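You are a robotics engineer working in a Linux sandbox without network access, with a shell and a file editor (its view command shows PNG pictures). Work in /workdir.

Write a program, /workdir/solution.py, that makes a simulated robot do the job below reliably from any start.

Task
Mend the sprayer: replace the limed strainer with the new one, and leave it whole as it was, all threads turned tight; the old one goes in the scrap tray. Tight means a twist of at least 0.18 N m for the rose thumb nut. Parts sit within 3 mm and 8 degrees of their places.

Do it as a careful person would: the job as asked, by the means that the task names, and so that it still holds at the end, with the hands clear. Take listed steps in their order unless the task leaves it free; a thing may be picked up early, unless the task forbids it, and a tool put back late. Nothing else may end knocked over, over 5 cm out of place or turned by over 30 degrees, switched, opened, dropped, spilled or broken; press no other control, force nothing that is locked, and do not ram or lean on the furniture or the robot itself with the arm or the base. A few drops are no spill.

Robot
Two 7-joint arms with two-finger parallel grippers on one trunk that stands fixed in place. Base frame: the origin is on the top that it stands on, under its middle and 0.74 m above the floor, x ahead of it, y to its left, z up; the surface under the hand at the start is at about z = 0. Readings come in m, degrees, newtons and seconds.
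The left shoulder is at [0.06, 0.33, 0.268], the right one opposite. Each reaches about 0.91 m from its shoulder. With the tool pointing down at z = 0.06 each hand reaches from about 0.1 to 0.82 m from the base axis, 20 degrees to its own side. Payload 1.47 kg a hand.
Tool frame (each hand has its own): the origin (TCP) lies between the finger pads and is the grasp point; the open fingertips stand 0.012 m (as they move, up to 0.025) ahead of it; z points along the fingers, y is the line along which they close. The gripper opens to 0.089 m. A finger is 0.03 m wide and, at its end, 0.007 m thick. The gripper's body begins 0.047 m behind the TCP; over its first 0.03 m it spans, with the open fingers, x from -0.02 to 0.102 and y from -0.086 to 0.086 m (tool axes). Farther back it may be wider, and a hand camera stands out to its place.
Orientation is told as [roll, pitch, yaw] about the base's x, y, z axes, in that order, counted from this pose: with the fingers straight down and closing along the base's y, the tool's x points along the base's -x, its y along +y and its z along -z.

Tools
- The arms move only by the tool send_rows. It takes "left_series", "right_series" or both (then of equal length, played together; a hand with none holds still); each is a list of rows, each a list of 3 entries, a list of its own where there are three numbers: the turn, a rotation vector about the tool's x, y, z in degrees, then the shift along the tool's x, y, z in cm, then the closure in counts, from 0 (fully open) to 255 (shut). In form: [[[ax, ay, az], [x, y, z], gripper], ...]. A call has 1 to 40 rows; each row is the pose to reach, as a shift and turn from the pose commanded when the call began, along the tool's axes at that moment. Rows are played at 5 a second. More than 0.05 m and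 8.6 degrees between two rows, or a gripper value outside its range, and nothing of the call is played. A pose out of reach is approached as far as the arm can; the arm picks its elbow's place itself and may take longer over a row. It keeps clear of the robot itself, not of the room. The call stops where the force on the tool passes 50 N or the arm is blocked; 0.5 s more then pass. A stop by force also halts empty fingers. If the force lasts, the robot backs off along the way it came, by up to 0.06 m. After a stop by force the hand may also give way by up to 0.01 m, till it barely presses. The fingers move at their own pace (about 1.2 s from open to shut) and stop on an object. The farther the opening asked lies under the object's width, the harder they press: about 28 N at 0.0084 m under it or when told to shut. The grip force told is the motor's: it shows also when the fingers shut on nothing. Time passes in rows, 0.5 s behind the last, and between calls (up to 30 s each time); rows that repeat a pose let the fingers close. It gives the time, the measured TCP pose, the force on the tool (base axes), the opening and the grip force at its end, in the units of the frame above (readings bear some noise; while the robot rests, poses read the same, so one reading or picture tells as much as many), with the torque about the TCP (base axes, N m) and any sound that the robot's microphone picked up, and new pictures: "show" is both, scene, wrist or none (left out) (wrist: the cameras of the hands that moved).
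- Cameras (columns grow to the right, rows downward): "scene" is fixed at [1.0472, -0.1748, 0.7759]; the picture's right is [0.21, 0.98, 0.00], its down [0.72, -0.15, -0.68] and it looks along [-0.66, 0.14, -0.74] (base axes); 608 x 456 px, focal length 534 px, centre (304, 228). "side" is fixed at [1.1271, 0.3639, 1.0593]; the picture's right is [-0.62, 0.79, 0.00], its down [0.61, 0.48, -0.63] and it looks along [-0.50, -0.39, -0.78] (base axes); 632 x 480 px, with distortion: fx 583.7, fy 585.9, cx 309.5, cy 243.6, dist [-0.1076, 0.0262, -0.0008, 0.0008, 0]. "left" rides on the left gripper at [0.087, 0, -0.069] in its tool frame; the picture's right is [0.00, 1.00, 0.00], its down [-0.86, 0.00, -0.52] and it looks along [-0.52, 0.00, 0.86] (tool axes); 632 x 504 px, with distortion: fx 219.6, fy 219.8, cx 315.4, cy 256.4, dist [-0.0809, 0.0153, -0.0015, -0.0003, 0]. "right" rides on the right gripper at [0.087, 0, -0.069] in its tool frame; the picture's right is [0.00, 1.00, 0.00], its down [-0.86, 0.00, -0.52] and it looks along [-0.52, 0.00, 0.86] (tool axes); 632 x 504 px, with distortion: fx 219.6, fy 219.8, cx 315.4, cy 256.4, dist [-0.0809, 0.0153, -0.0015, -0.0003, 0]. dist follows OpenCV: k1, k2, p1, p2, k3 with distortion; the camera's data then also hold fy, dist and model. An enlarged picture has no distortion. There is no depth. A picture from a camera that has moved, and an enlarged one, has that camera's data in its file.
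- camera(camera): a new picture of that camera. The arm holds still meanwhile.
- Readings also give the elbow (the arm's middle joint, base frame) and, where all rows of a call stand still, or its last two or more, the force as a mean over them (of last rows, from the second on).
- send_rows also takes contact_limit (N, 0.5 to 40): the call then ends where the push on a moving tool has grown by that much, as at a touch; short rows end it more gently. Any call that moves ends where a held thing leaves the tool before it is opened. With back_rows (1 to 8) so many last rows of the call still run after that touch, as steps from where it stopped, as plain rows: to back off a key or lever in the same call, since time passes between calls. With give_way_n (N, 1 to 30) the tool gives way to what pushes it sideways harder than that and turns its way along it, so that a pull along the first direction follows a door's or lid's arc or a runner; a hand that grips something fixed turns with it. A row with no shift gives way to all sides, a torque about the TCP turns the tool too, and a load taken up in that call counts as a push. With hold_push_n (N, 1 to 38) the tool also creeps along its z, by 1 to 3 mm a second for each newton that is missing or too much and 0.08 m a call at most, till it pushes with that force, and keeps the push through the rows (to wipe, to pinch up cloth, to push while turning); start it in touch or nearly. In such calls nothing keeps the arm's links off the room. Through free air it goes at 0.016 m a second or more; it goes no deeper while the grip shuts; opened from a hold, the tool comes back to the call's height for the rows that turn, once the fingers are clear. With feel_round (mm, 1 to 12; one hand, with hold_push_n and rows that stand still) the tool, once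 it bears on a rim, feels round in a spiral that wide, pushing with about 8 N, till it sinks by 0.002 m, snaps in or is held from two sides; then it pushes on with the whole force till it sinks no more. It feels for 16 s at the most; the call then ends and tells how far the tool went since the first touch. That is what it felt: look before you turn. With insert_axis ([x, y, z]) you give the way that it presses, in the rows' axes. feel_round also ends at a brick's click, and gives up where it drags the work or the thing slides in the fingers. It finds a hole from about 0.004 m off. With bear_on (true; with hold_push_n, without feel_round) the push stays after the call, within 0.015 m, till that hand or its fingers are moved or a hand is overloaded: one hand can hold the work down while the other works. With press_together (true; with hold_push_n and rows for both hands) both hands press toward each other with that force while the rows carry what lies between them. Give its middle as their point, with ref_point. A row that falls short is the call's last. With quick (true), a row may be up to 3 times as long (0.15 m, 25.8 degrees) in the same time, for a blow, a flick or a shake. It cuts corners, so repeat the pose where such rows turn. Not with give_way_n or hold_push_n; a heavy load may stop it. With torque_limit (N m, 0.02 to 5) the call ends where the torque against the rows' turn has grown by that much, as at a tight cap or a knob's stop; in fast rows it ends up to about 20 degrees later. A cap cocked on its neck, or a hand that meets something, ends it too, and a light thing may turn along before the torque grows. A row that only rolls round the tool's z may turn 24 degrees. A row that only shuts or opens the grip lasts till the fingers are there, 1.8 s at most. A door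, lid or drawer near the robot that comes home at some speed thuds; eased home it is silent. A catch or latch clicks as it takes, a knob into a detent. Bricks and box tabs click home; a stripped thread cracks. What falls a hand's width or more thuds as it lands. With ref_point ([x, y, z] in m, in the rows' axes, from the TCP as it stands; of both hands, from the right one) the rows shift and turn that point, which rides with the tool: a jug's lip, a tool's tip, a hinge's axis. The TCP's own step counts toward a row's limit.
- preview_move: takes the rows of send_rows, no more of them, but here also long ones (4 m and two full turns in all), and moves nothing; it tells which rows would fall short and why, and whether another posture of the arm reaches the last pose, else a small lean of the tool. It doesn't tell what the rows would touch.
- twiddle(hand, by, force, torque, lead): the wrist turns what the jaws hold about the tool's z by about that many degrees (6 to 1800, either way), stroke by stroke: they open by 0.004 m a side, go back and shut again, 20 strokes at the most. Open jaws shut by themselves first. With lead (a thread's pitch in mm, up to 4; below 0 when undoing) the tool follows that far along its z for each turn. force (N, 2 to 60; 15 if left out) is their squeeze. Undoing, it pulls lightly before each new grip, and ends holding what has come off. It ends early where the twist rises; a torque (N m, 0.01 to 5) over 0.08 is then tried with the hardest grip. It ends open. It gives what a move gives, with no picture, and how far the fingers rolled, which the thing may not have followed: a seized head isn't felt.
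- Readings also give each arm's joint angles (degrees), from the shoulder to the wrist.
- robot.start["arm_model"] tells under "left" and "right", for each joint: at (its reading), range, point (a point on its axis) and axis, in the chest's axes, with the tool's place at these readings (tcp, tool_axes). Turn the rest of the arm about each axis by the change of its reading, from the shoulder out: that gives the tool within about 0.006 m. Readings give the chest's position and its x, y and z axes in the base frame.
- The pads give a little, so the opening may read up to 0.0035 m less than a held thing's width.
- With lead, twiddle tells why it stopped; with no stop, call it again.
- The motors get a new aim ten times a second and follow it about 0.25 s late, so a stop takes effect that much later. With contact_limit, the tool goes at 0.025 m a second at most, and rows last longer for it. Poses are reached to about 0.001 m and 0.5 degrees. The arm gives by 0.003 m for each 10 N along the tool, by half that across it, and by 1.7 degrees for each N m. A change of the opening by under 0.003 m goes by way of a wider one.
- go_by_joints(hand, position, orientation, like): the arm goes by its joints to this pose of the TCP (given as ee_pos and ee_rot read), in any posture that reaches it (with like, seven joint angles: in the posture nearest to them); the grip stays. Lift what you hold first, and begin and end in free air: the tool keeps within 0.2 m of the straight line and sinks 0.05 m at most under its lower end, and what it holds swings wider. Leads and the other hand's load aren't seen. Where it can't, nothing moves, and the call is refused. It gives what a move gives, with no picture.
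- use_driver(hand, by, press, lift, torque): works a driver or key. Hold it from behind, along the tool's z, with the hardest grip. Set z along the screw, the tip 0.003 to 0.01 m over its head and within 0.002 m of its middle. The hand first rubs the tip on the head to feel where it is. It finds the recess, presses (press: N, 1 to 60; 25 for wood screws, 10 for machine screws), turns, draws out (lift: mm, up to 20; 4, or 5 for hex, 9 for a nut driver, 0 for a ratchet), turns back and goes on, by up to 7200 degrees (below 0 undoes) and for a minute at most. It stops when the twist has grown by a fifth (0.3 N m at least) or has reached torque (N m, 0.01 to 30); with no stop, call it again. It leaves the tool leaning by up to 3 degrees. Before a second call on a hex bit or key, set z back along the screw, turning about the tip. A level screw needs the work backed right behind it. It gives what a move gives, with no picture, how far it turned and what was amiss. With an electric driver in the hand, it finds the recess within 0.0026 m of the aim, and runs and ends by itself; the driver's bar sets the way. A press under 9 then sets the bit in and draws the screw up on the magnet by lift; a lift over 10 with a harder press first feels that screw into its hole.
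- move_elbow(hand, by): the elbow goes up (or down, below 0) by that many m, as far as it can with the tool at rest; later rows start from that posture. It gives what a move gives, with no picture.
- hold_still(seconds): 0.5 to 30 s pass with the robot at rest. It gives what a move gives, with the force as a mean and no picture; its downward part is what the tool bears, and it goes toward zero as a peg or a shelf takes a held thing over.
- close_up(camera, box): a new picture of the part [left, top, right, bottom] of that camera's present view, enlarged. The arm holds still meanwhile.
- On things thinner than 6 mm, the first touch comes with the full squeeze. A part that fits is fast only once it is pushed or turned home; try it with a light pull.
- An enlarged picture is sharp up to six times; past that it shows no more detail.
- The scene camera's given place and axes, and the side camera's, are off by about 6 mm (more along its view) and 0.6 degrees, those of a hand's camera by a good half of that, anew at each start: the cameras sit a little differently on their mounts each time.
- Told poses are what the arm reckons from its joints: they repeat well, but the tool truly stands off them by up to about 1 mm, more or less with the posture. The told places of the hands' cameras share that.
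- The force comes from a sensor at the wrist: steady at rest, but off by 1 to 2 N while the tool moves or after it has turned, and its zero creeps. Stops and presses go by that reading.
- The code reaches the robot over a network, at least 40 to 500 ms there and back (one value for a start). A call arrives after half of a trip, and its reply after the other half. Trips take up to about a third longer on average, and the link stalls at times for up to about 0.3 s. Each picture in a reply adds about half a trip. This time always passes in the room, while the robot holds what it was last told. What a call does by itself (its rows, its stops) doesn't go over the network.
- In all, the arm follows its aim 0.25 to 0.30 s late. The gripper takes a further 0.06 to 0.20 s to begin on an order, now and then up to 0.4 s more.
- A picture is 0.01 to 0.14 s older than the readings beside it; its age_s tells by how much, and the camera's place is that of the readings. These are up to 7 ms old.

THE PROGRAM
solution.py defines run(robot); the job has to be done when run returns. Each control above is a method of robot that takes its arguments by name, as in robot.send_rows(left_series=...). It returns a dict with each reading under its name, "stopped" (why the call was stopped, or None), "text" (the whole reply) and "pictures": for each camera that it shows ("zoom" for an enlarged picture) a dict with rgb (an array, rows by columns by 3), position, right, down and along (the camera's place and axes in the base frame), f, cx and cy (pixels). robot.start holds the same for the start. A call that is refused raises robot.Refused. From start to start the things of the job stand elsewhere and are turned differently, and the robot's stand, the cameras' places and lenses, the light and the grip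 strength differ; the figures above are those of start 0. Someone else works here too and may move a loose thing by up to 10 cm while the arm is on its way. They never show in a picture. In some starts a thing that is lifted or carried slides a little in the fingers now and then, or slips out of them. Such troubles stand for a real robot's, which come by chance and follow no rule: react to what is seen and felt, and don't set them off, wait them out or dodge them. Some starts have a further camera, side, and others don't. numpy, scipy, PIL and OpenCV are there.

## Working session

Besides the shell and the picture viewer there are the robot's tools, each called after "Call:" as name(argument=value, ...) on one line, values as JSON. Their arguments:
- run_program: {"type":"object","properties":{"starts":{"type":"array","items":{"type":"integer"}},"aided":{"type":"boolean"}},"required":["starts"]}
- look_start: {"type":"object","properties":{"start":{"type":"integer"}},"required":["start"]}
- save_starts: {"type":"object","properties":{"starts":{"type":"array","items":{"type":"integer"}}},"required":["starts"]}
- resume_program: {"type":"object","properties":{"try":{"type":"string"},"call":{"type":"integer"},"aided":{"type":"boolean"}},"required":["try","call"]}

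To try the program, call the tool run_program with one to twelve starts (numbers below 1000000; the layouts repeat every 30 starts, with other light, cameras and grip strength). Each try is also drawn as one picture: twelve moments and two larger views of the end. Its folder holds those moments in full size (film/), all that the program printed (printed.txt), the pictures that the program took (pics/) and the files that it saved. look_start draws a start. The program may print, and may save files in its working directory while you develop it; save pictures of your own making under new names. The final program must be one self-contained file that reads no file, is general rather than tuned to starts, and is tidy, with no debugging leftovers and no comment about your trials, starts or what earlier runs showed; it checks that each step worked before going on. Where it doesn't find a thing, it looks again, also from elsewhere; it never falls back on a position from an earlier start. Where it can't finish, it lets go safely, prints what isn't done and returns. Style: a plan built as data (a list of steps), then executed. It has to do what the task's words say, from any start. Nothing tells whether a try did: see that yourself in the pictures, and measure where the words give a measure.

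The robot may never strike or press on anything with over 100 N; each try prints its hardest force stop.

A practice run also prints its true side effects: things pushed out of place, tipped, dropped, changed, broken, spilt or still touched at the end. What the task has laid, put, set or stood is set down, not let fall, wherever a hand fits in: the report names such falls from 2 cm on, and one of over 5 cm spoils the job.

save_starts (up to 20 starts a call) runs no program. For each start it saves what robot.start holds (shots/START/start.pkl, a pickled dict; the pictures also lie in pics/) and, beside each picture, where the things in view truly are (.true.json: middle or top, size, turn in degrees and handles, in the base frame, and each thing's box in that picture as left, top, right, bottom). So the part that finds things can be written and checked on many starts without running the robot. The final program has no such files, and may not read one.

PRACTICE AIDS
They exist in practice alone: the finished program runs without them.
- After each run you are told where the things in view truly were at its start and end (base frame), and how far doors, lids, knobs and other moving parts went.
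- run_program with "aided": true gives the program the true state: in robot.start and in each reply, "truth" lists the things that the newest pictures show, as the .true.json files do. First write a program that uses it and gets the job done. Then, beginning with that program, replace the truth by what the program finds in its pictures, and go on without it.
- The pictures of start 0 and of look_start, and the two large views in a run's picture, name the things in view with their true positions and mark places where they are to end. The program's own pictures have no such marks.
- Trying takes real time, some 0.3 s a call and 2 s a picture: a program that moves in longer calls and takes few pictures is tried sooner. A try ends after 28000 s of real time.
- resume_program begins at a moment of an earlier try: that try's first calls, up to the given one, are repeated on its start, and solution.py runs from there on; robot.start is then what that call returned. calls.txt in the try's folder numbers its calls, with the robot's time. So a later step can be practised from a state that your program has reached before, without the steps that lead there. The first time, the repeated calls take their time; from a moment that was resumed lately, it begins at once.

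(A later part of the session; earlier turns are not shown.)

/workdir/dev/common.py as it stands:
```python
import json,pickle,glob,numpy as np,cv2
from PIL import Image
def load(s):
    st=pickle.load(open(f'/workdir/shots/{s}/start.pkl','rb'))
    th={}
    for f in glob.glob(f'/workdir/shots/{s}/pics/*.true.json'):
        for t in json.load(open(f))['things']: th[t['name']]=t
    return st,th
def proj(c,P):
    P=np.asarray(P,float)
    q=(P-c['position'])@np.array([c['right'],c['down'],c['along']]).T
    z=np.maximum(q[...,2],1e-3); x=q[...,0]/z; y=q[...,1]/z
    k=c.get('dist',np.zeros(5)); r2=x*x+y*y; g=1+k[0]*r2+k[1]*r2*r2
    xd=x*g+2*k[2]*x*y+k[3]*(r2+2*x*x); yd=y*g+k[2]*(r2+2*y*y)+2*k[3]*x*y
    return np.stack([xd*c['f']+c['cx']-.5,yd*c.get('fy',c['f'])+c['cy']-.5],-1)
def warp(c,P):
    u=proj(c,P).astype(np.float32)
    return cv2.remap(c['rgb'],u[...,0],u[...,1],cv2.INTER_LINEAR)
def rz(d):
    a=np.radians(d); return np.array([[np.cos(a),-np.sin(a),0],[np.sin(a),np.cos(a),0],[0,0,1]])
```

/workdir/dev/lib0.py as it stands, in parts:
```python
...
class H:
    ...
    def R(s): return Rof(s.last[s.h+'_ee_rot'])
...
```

View /workdir/pics/m.png

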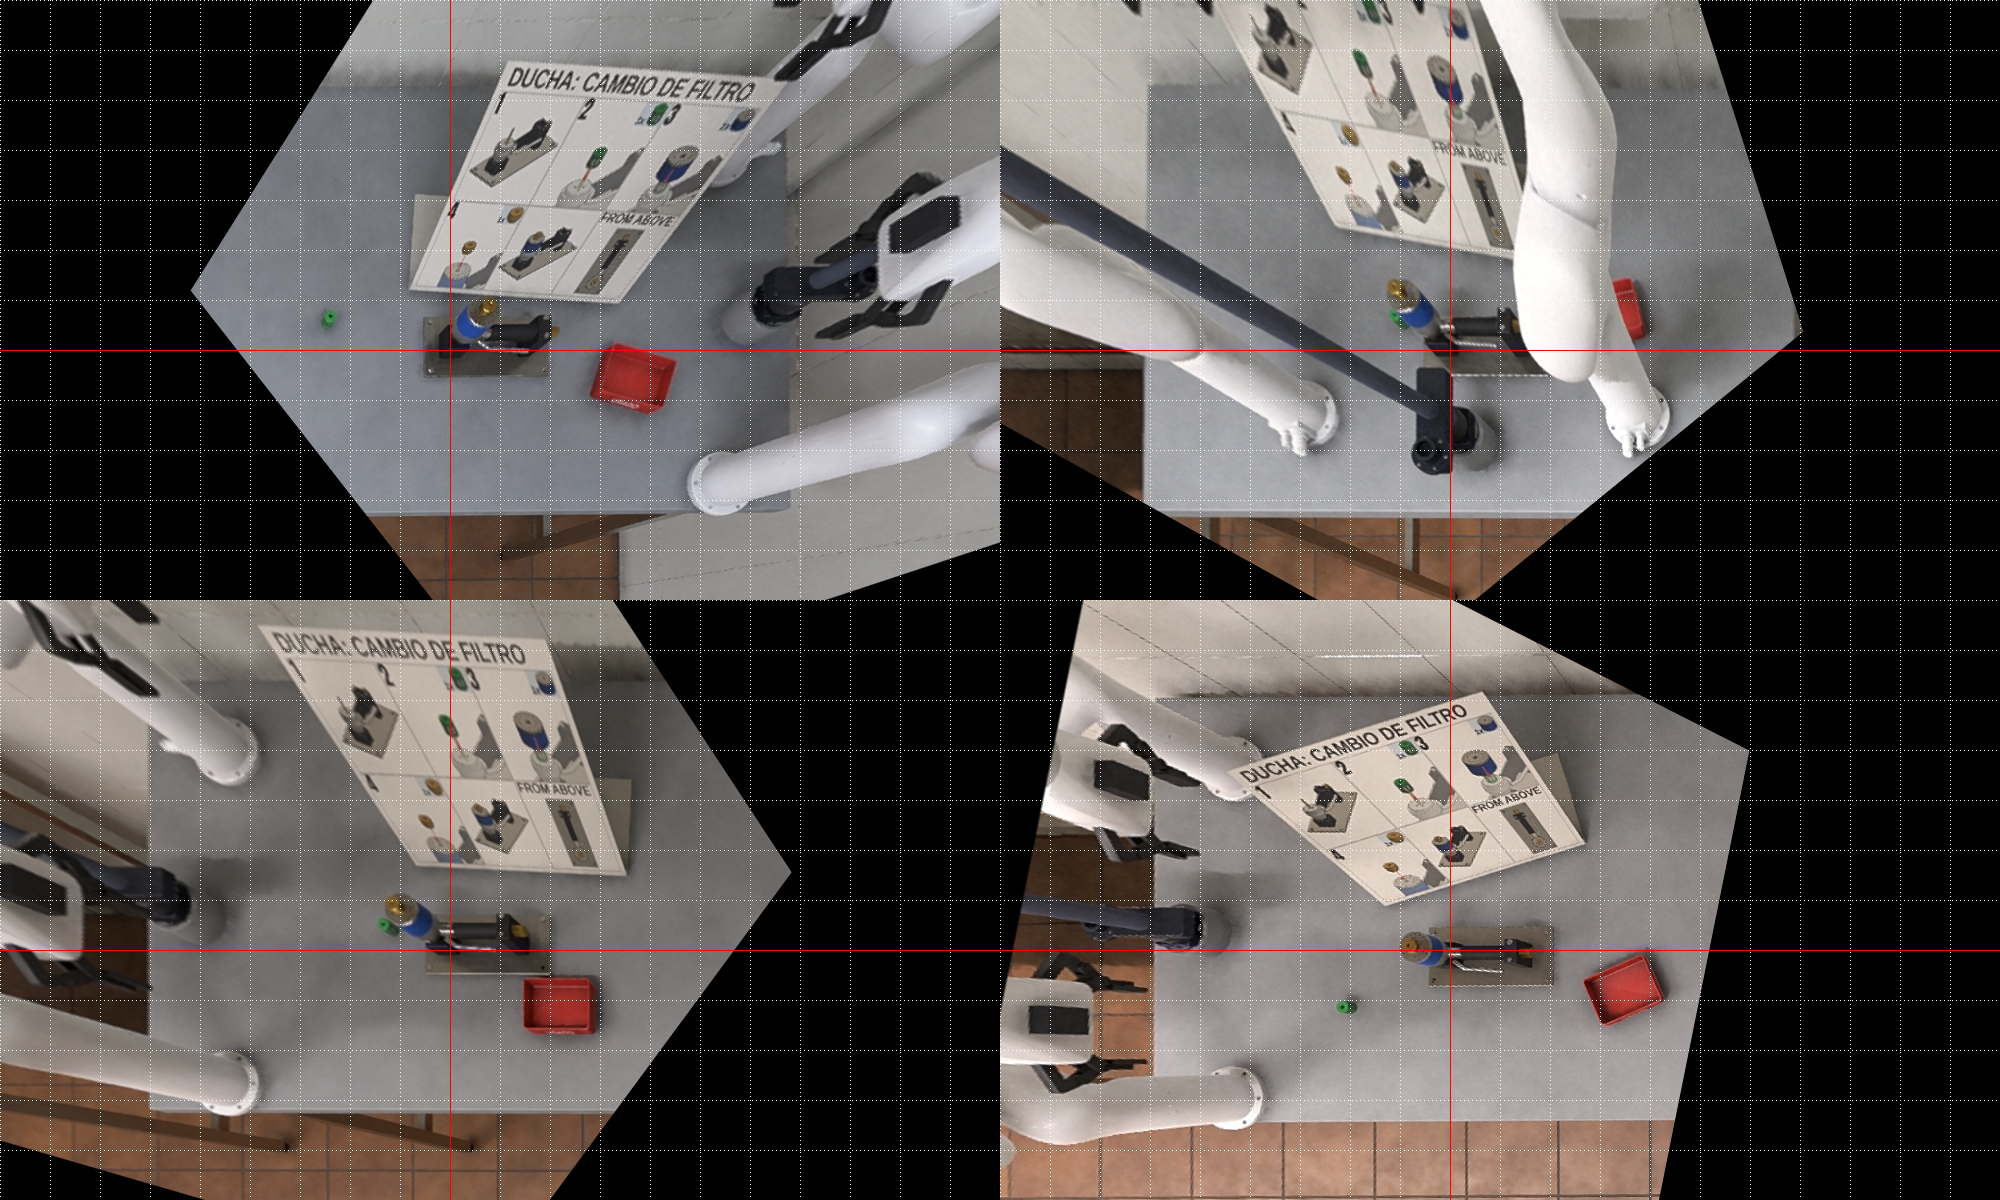

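```bash
cd /workdir; python3 - <<'EOF'
import sys; sys.path.insert(0,'dev')
from common import *
ims=[]
for s in (1,2,7,15):
    st,th=load(s); L=th['leaflet']; o=np.array(L['centre'])*[1,1,0]; R=rz(L['yaw'])
    A,B=np.meshgrid(np.arange(-0.24,0.24,0.001),np.linspace(1.1,-0.1,390))
    P=np.stack([A,-0.0965+0.193*B,0.265*B],-1)@R.T+o
    ims.append(warp(st['pictures']['scene'],P))
top=np.hstack(ims)
ims=[]
for s,cam,h,plane in ((9,'scene','right','xz'),(9,'side','left','xz'),(0,'scene','right','yz'),(5,'scene','left','yz')):
    st,th=load(s); p=np.array(st[h+'_ee_pos'])
    A,B=np.meshgrid(np.arange(-240,240)/1500,np.arange(450,-60,-1)/1500)
    P=p+(np.stack([-A,0*A,B],-1) if plane=='xz' else np.stack([0*A,A,B],-1))
    im=warp(st['pictures'][cam],P); im[::30,::3]=(255,255,0); im[::3,::30]=(255,255,0); im[450,:]=(255,0,0); im[:,240]=(255,0,0)
    ims.append(im)
Image.fromarray(np.vstack([top,np.hstack(ims)])).save('pics/m.png')
EOF
```

```text
(no output)
```

View /workdir/pics/m.png

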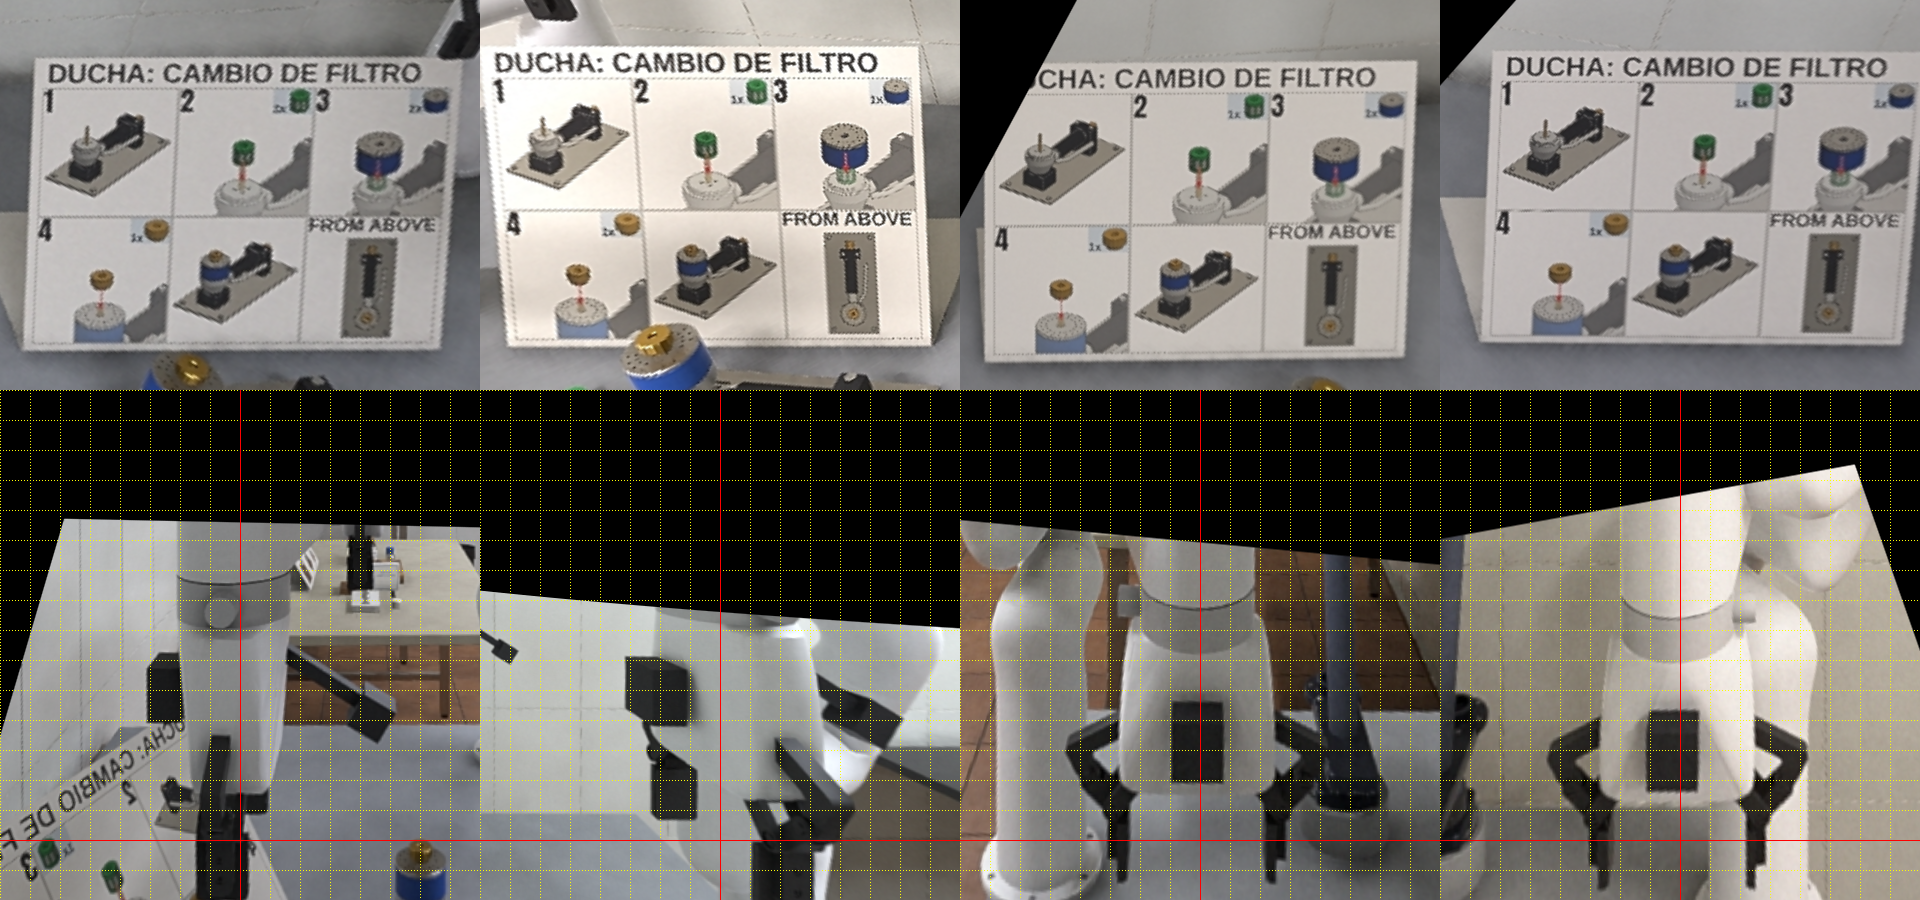

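```bash
cd /workdir; cat > dev/meas.py <<'EOF'
import sys; sys.path.insert(0,'dev')
from common import *
from scipy.optimize import least_squares
from scipy.spatial.transform import Rotation as Rot
from scipy import ndimage as ndi
np.set_printoptions(precision=4,suppress=True)
def L(f): return pickle.load(open(f,'rb'))
def corr(c,x):
    A=np.array([c['right'],c['down'],c['along']]).T
    B=A@Rot.from_rotvec(x[3:6]).as_matrix()
    return dict(c,position=c['position']+A@x[:3],right=B[:,0],down=B[:,1],along=B[:,2])
def dots(c,z):
    g=c['rgb'].astype(np.float32).mean(2)
    bg=cv2.morphologyEx(cv2.GaussianBlur(g,(0,0),1),cv2.MORPH_CLOSE,np.ones((21,21)))
    m=(g<0.72*bg).astype(np.uint8)
    n,lab,st,ce=cv2.connectedComponentsWithStats(m)
    k=[i for i in range(1,n) if 80<st[i,4]<220 and 9<st[i,2]<19 and 8<st[i,3]<19 and st[i,4]>0.68*st[i,2]*st[i,3]]
    u=ce[k]; A=np.array([c['right'],c['down'],c['along']])
    d=np.c_[(u+.5-[c['cx'],c['cy']])/c['f'],np.ones(len(u))]@A
    P=c['position']+d*((z-c['position'][2])/d[:,2])[:,None]
    return u,P
V=[L(f'runs/003_start0/nut{k}.pkl')['pic'] for k in range(4)]+[L('runs/004_start0/w4.pkl')['pic']]
obs=[]
for c in V:
    u,P=dots(c,0.108)
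    f=lambda x:np.minimum(abs(np.hypot(*(P[:,:2]-x[:2]).T)-x[2]),abs(np.hypot(*(P[:,:2]-x[:2]).T)-x[3]))
    x=min((least_squares(f,[0.4+a,-0.05+b,0.0175,0.024],loss='cauchy',f_scale=3e-4) for a in(-.004,0,.004) for b in(-.004,0,.004)),key=lambda r:r.cost).x
    ok=f(x)<6e-4; u=u[ok];P=P[ok]; r=np.hypot(*(P[:,:2]-x[:2]).T); a=np.degrees(np.arctan2(*(P[:,:2]-x[:2]).T[::-1]))
    print(x,len(u),np.median(a[r>.021]%20),np.median(a[r<.021]%20))
    obs.append((u,r>.021,np.round(a/10)*10))
def res(x):
    out=[x[:3]/0.003*.2,x[3:6]/0.006*.2]
    for c,(u,o,a) in zip(V,obs):
        r=np.where(o,x[9],x[8]); a=np.radians(a)
        out.append((proj(corr(c,x),np.c_[x[6]+r*np.cos(a),x[7]+r*np.sin(a),0*r+0.108])-u).ravel())
    return np.concatenate(out)
s=least_squares(res,[0]*6+[.4,-.05,.0175,.024],x_scale=1e-3); print(s.x,np.std(s.fun))
X=s.x; np.save('dev/cal0.npy',X[:6])
ims=[]
def top(f,ctr,half,name):
    c=corr(L(f)['pic'],X); t=np.linspace(-half,half,481); A,B=np.meshgrid(t,t)
    d=c['position']-ctr; d[2]=0; d/=np.linalg.norm(d); e=np.cross(d,[0,0,1])
    im=warp(c,ctr+A[...,None]*e-B[...,None]*d); st=240/half/1000
    for k in range(-int(half*1000),int(half*1000)+1):
        i=int(round(240+k*st)); w=6 if k%5==0 else 2
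        im[240-w:240+w,i]=(255,0,0); im[i,240-w:240+w]=(255,0,0)
    ims.append(im)
def side(f,ctr,r,z0,z1):
    c=corr(L(f)['pic'],X); d=c['position'][:2]-ctr; a0=np.arctan2(d[1],d[0])
    A,Z=np.meshgrid(np.linspace(-1.4,1.4,481)+a0,np.linspace(z1,z0,481))
    im=warp(c,np.stack([ctr[0]+r*np.cos(A),ctr[1]+r*np.sin(A),Z],-1))
    for k in range(int(round(z0*1000)),int(round(z1*1000))+1):
        i=int(round((z1-k/1000)/(z1-z0)*480)); w=12 if k%5==0 else 4; im[i,240-w:240+w]=(255,0,0)
    ims.append(im)
C=X[6:8]
top('runs/003_start0/nut1.pkl',np.r_[C,.124],.015,'');top('runs/004_start0/w4.pkl',np.r_[C,.108],.032,'');top('runs/004_start0/w8.pkl',np.r_[C,.103],.015,'');top('runs/004_start0/w8.pkl',np.r_[C,.123],.015,'')
side('runs/003_start0/nut1.pkl',C,.013,.105,.13);side('runs/004_start0/w4.pkl',C,.029,.07,.115);side('runs/004_start0/w8.pkl',C,.012,.075,.11);side('runs/005_start0/w4.pkl',C,.003,.075,.13)
Image.fromarray(np.vstack([np.hstack(ims[:4]),np.hstack(ims[4:])])).save('pics/m.png')
EOF
python3 dev/meas.py
```

```text
[ 0.4048 -0.0455  0.0182  0.0245] 27 10.331762973828233 10.317974717115803
[ 0.4055 -0.0521  0.0182  0.0245] 26 10.288972547838526 10.310239708784813
[ 0.4002 -0.056   0.0182  0.0245] 26 10.343138565862738 10.30798837012398
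[ 0.3944 -0.0533  0.0182  0.0245] 26 10.359773429443182 10.394166131981585
[ 0.4044 -0.055   0.0184  0.0247] 35 10.264557795396101 10.316720165333308
[-0.0057 -0.0048 -0.03    0.0066  0.0058  0.0082  0.3998 -0.0495  0.0213
  0.0286] 1.775376070153087
```

View /workdir/pics/m.png

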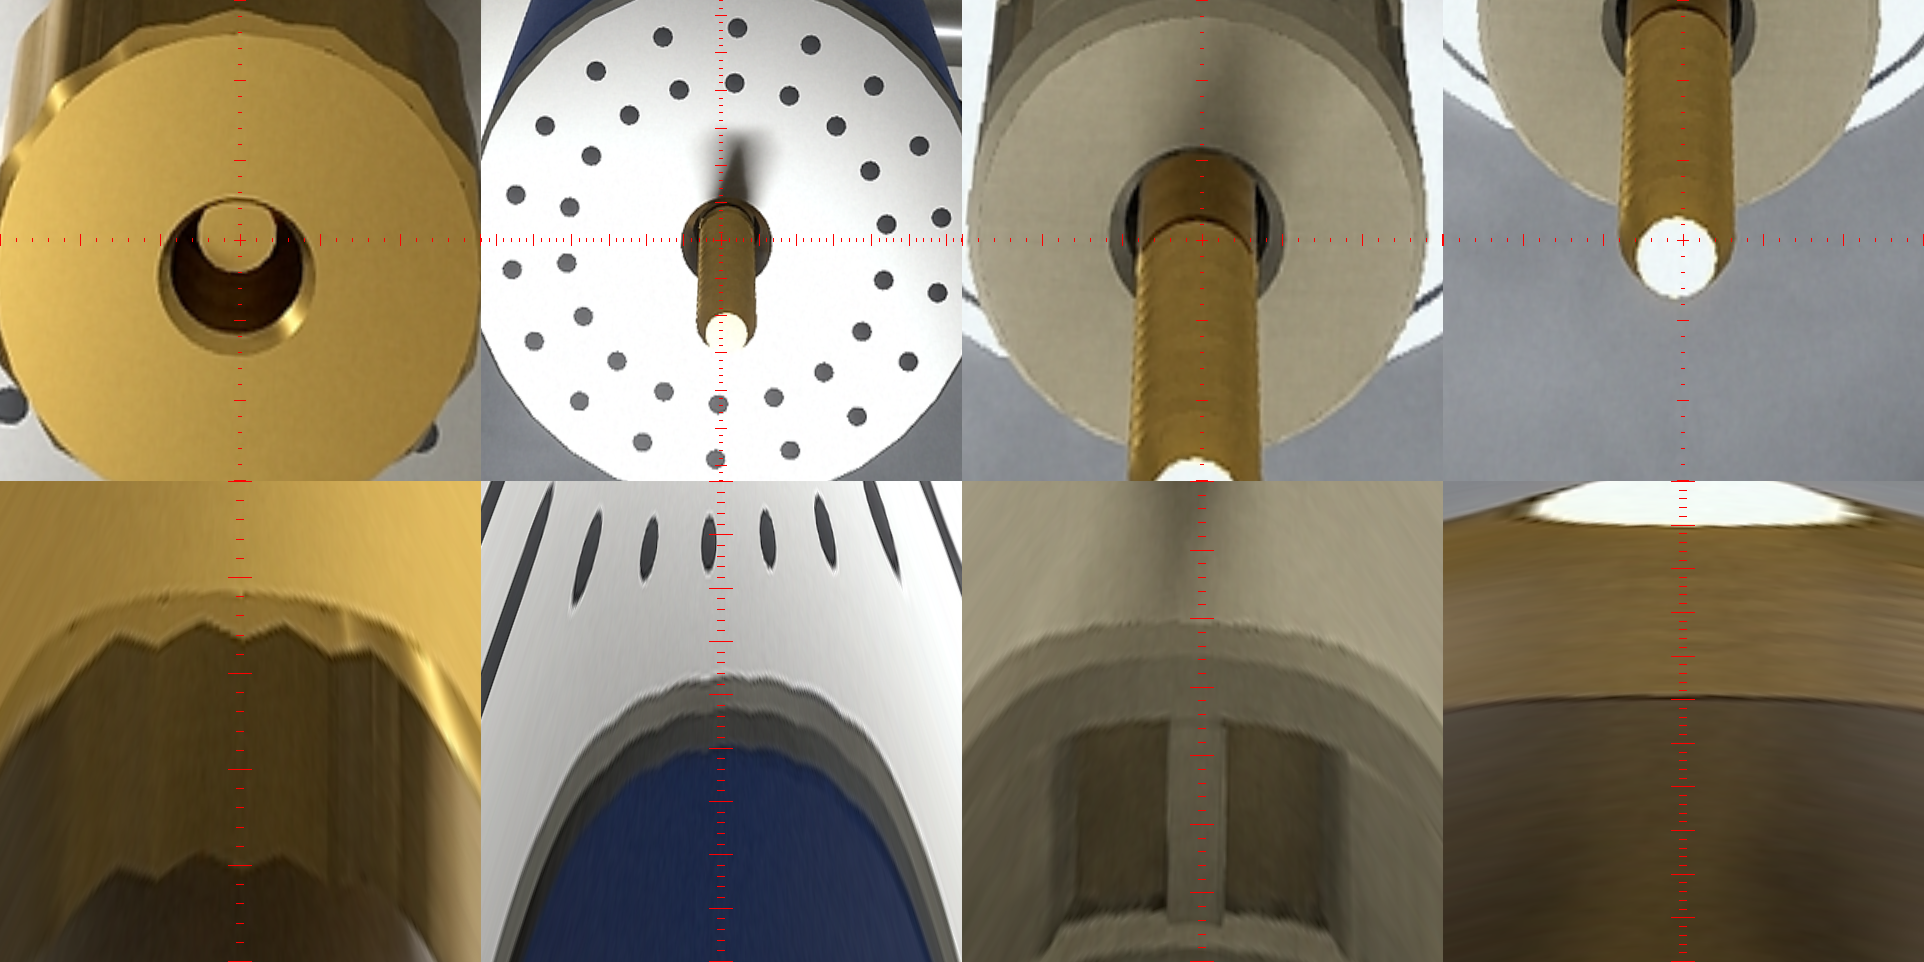

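```bash
cd /workdir; python3 - <<'EOF'
s=open('dev/meas.py').read()
s=s.replace("for c,(u,o,a) in zip(V,obs):\n        r=np.where(o,x[9],x[8])","for c,(u,o,a) in zip(V[:4],obs):\n        r=np.where(o,0.0235,x[8])")
open('dev/meas.py','w').write(s)
EOF
python3 dev/meas.py | tail -2
```

```text
[-0.0041 -0.0032  0.0037  0.0062  0.0028  0.0058  0.3995 -0.0494  0.0175
  0.024 ] 0.41654023667438195
```

View /workdir/pics/m.png

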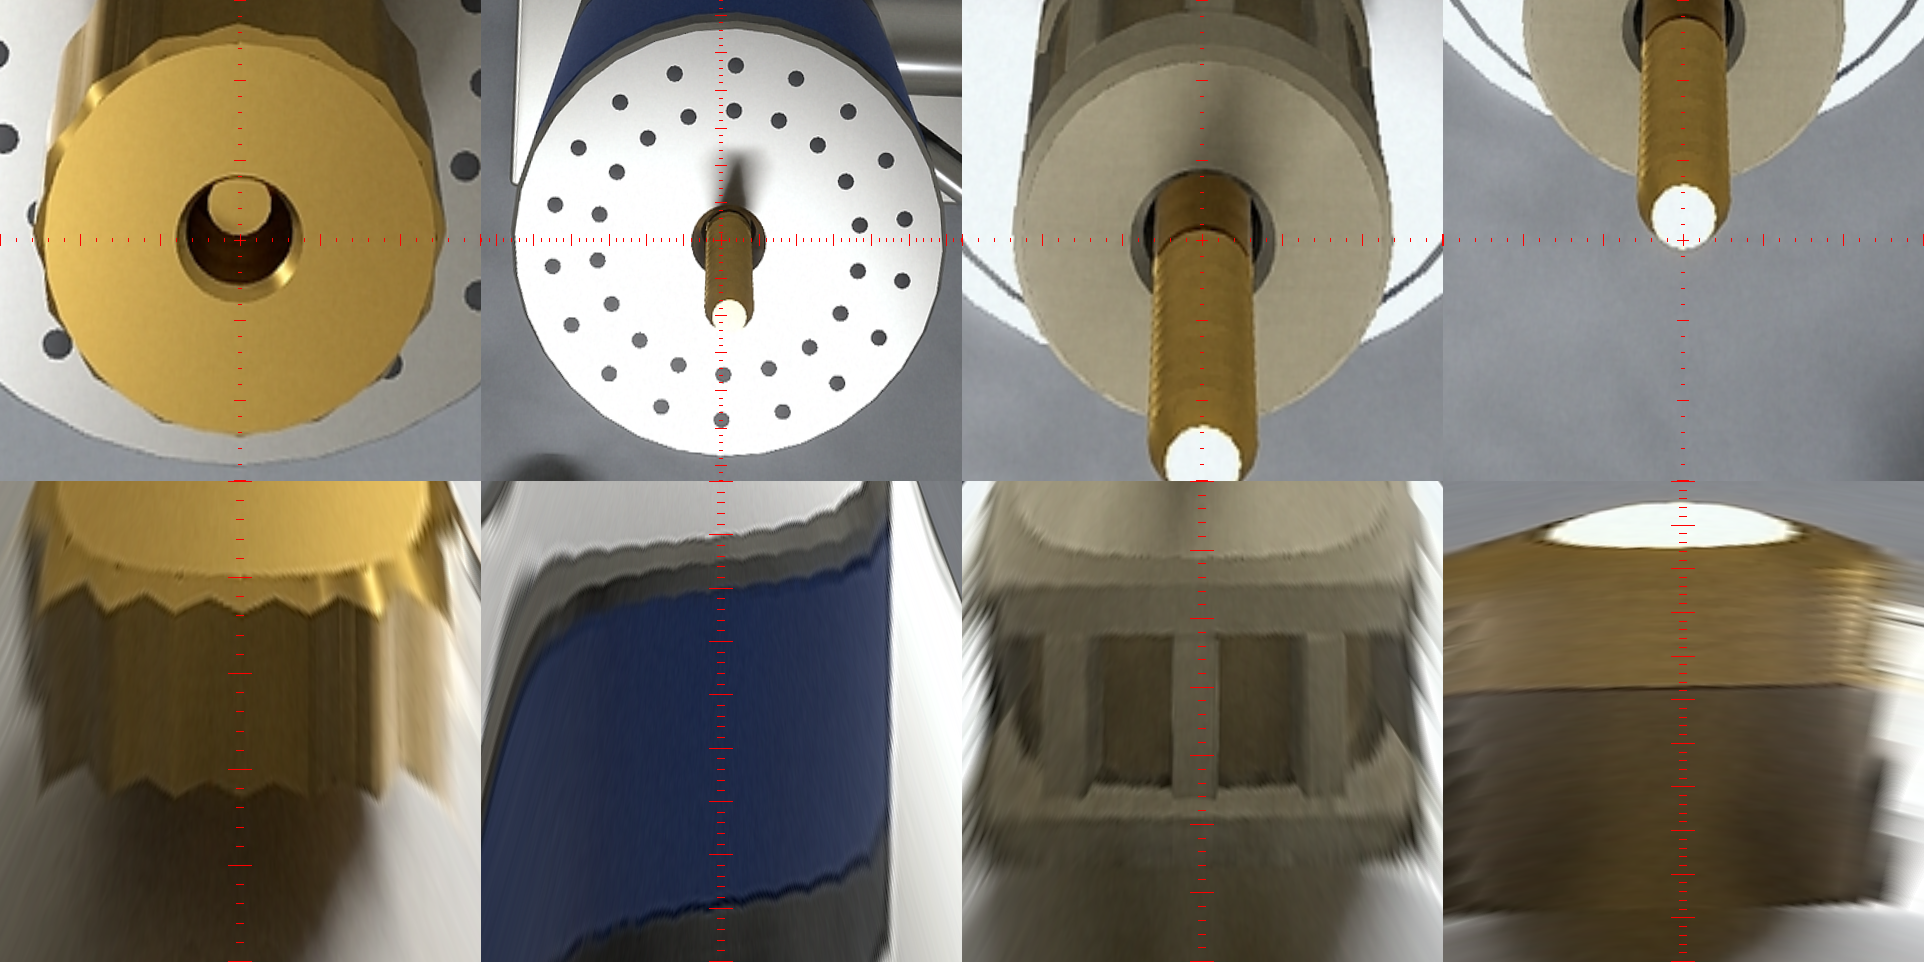

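```bash
cd /workdir; python3 - <<'EOF'
# leaflet template from the saved scene pictures
import sys; sys.path.insert(0,'dev')
from common import *
acc=[];ref=None
for s in (15,1,2,12,16,18,14):
    st,th=load(s); L=th['leaflet']; o=np.array(L['centre'])*[1,1,0]; R=rz(L['yaw'])
    A,B=np.meshgrid((np.arange(480)-239.5)/1000,1-(np.arange(360)-29.5)/300)
    P=np.stack([A,-0.0965+0.135*B,0.265*B],-1)@R.T+o
    g=warp(st['pictures']['scene'],P).astype(np.float32).mean(2); g/=np.percentile(g[40:320,40:440],70)
    M=np.eye(2,3,dtype=np.float32)
    if ref is None: ref=g
    else:
        mask=np.zeros(g.shape,np.uint8); mask[35:310,35:445]=1
        for b in (31,11,5): _,M=cv2.findTransformECC(ref,g,M,cv2.MOTION_AFFINE,(3,100,1e-5),mask,b)
    print(s,(M@[240,180,1]-[240,180]).round(1),M[:,:2].round(3).ravel())
    acc.append((cv2.warpAffine(g,M,(480,360),flags=cv2.INTER_LINEAR|cv2.WARP_INVERSE_MAP),M))
T=np.median([a for a,_ in acc],0); Mm=np.mean([m for _,m in acc],0)
T=cv2.warpAffine(T,Mm,(480,360))
t=cv2.resize(T[30:330,30:450],(28,20),interpolation=cv2.INTER_AREA)
for r in np.clip(np.round((1-t)*12),0,9).astype(int): print('    '+''.join(map(str,r)).replace('0','.'))
# colours of the things
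for s in range(20):
    st,th=load(s); out=[]
    for cam,c in st['pictures'].items():
        f=c['rgb'].astype(np.float32)/255; hsv=cv2.cvtColor(f,cv2.COLOR_RGB2HSV); m=(hsv[...,1]<.25)&(hsv[...,2]>.25)&(hsv[...,2]<.95)
        g=np.median(f[m]/f[m].mean(1,keepdims=True),0); out.append(g.round(2).tolist())
    if s<8: print(s,np.round(out,2).tolist())
EOF
```

```text
15 [0. 0.] [1. 0. 0. 1.]
1 [-19.9   7.1] [ 0.991  0.008 -0.007  1.002]
2 [-1.4  2.6] [ 1.007 -0.055 -0.005  1.001]
12 [3.8 2.5] [ 0.996 -0.052 -0.007  1.001]
16 [-8.4 26. ] [ 1.012 -0.055 -0.01   1.036]
18 [-14.9  15.1] [ 0.997 -0.058  0.002  1.012]
14 [-6.6 -7.7] [ 1.002  0.017 -0.018  0.999]
    .3332432223443323413323331.1
    12.......23.....2632....1342
    12.......12....13632....1572
    .....483...................2
    ...3398521...11..11..2441.12
    ..1555542....65..53..5662163
    ..587441.....32.263..5882462
    .35753.......223663...535662
    ...22.......2223631..2334422
    .........1..2333221..3333322
    14.....252........2334243331
    12.....352.....1..1..2332..1
    ...........141692.1..5763..1
    .....1.....47798531..5873..1
    ....55...1.3764541...5863..1
    ....11..431787441....5763..1
    ...133115335753......5663..1
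    ...3334663..22....1..5663..1
    ...4555642........1..3442111
    3333333334444444444444444443
0 [[1.01, 1.0, 0.99], [0.99, 1.0, 1.01], [1.0, 0.98, 1.03], [1.01, 1.0, 0.99]]
1 [[0.99, 0.99, 1.01], [1.02, 0.98, 0.99], [1.01, 1.0, 0.99], [1.01, 0.99, 1.0]]
2 [[1.02, 1.0, 0.99], [1.05, 1.0, 0.96], [1.07, 1.0, 0.92], [1.08, 1.0, 0.93]]
3 [[1.03, 0.99, 0.97], [1.0, 0.99, 1.01], [0.99, 0.99, 1.01], [1.04, 0.99, 0.97]]
4 [[1.01, 1.0, 0.99], [1.02, 1.0, 0.99], [0.97, 1.01, 1.03], [1.03, 1.0, 0.96]]
5 [[1.05, 1.01, 0.95], [1.03, 0.99, 0.98], [1.0, 1.0, 1.0], [1.0, 1.01, 0.99]]
6 [[0.99, 0.98, 1.04], [0.97, 0.98, 1.05], [0.99, 0.98, 1.03], [1.02, 0.99, 0.99]]
7 [[1.01, 1.0, 1.0], [1.03, 0.99, 0.97], [1.02, 0.98, 0.99], [1.06, 1.0, 0.94]]
```

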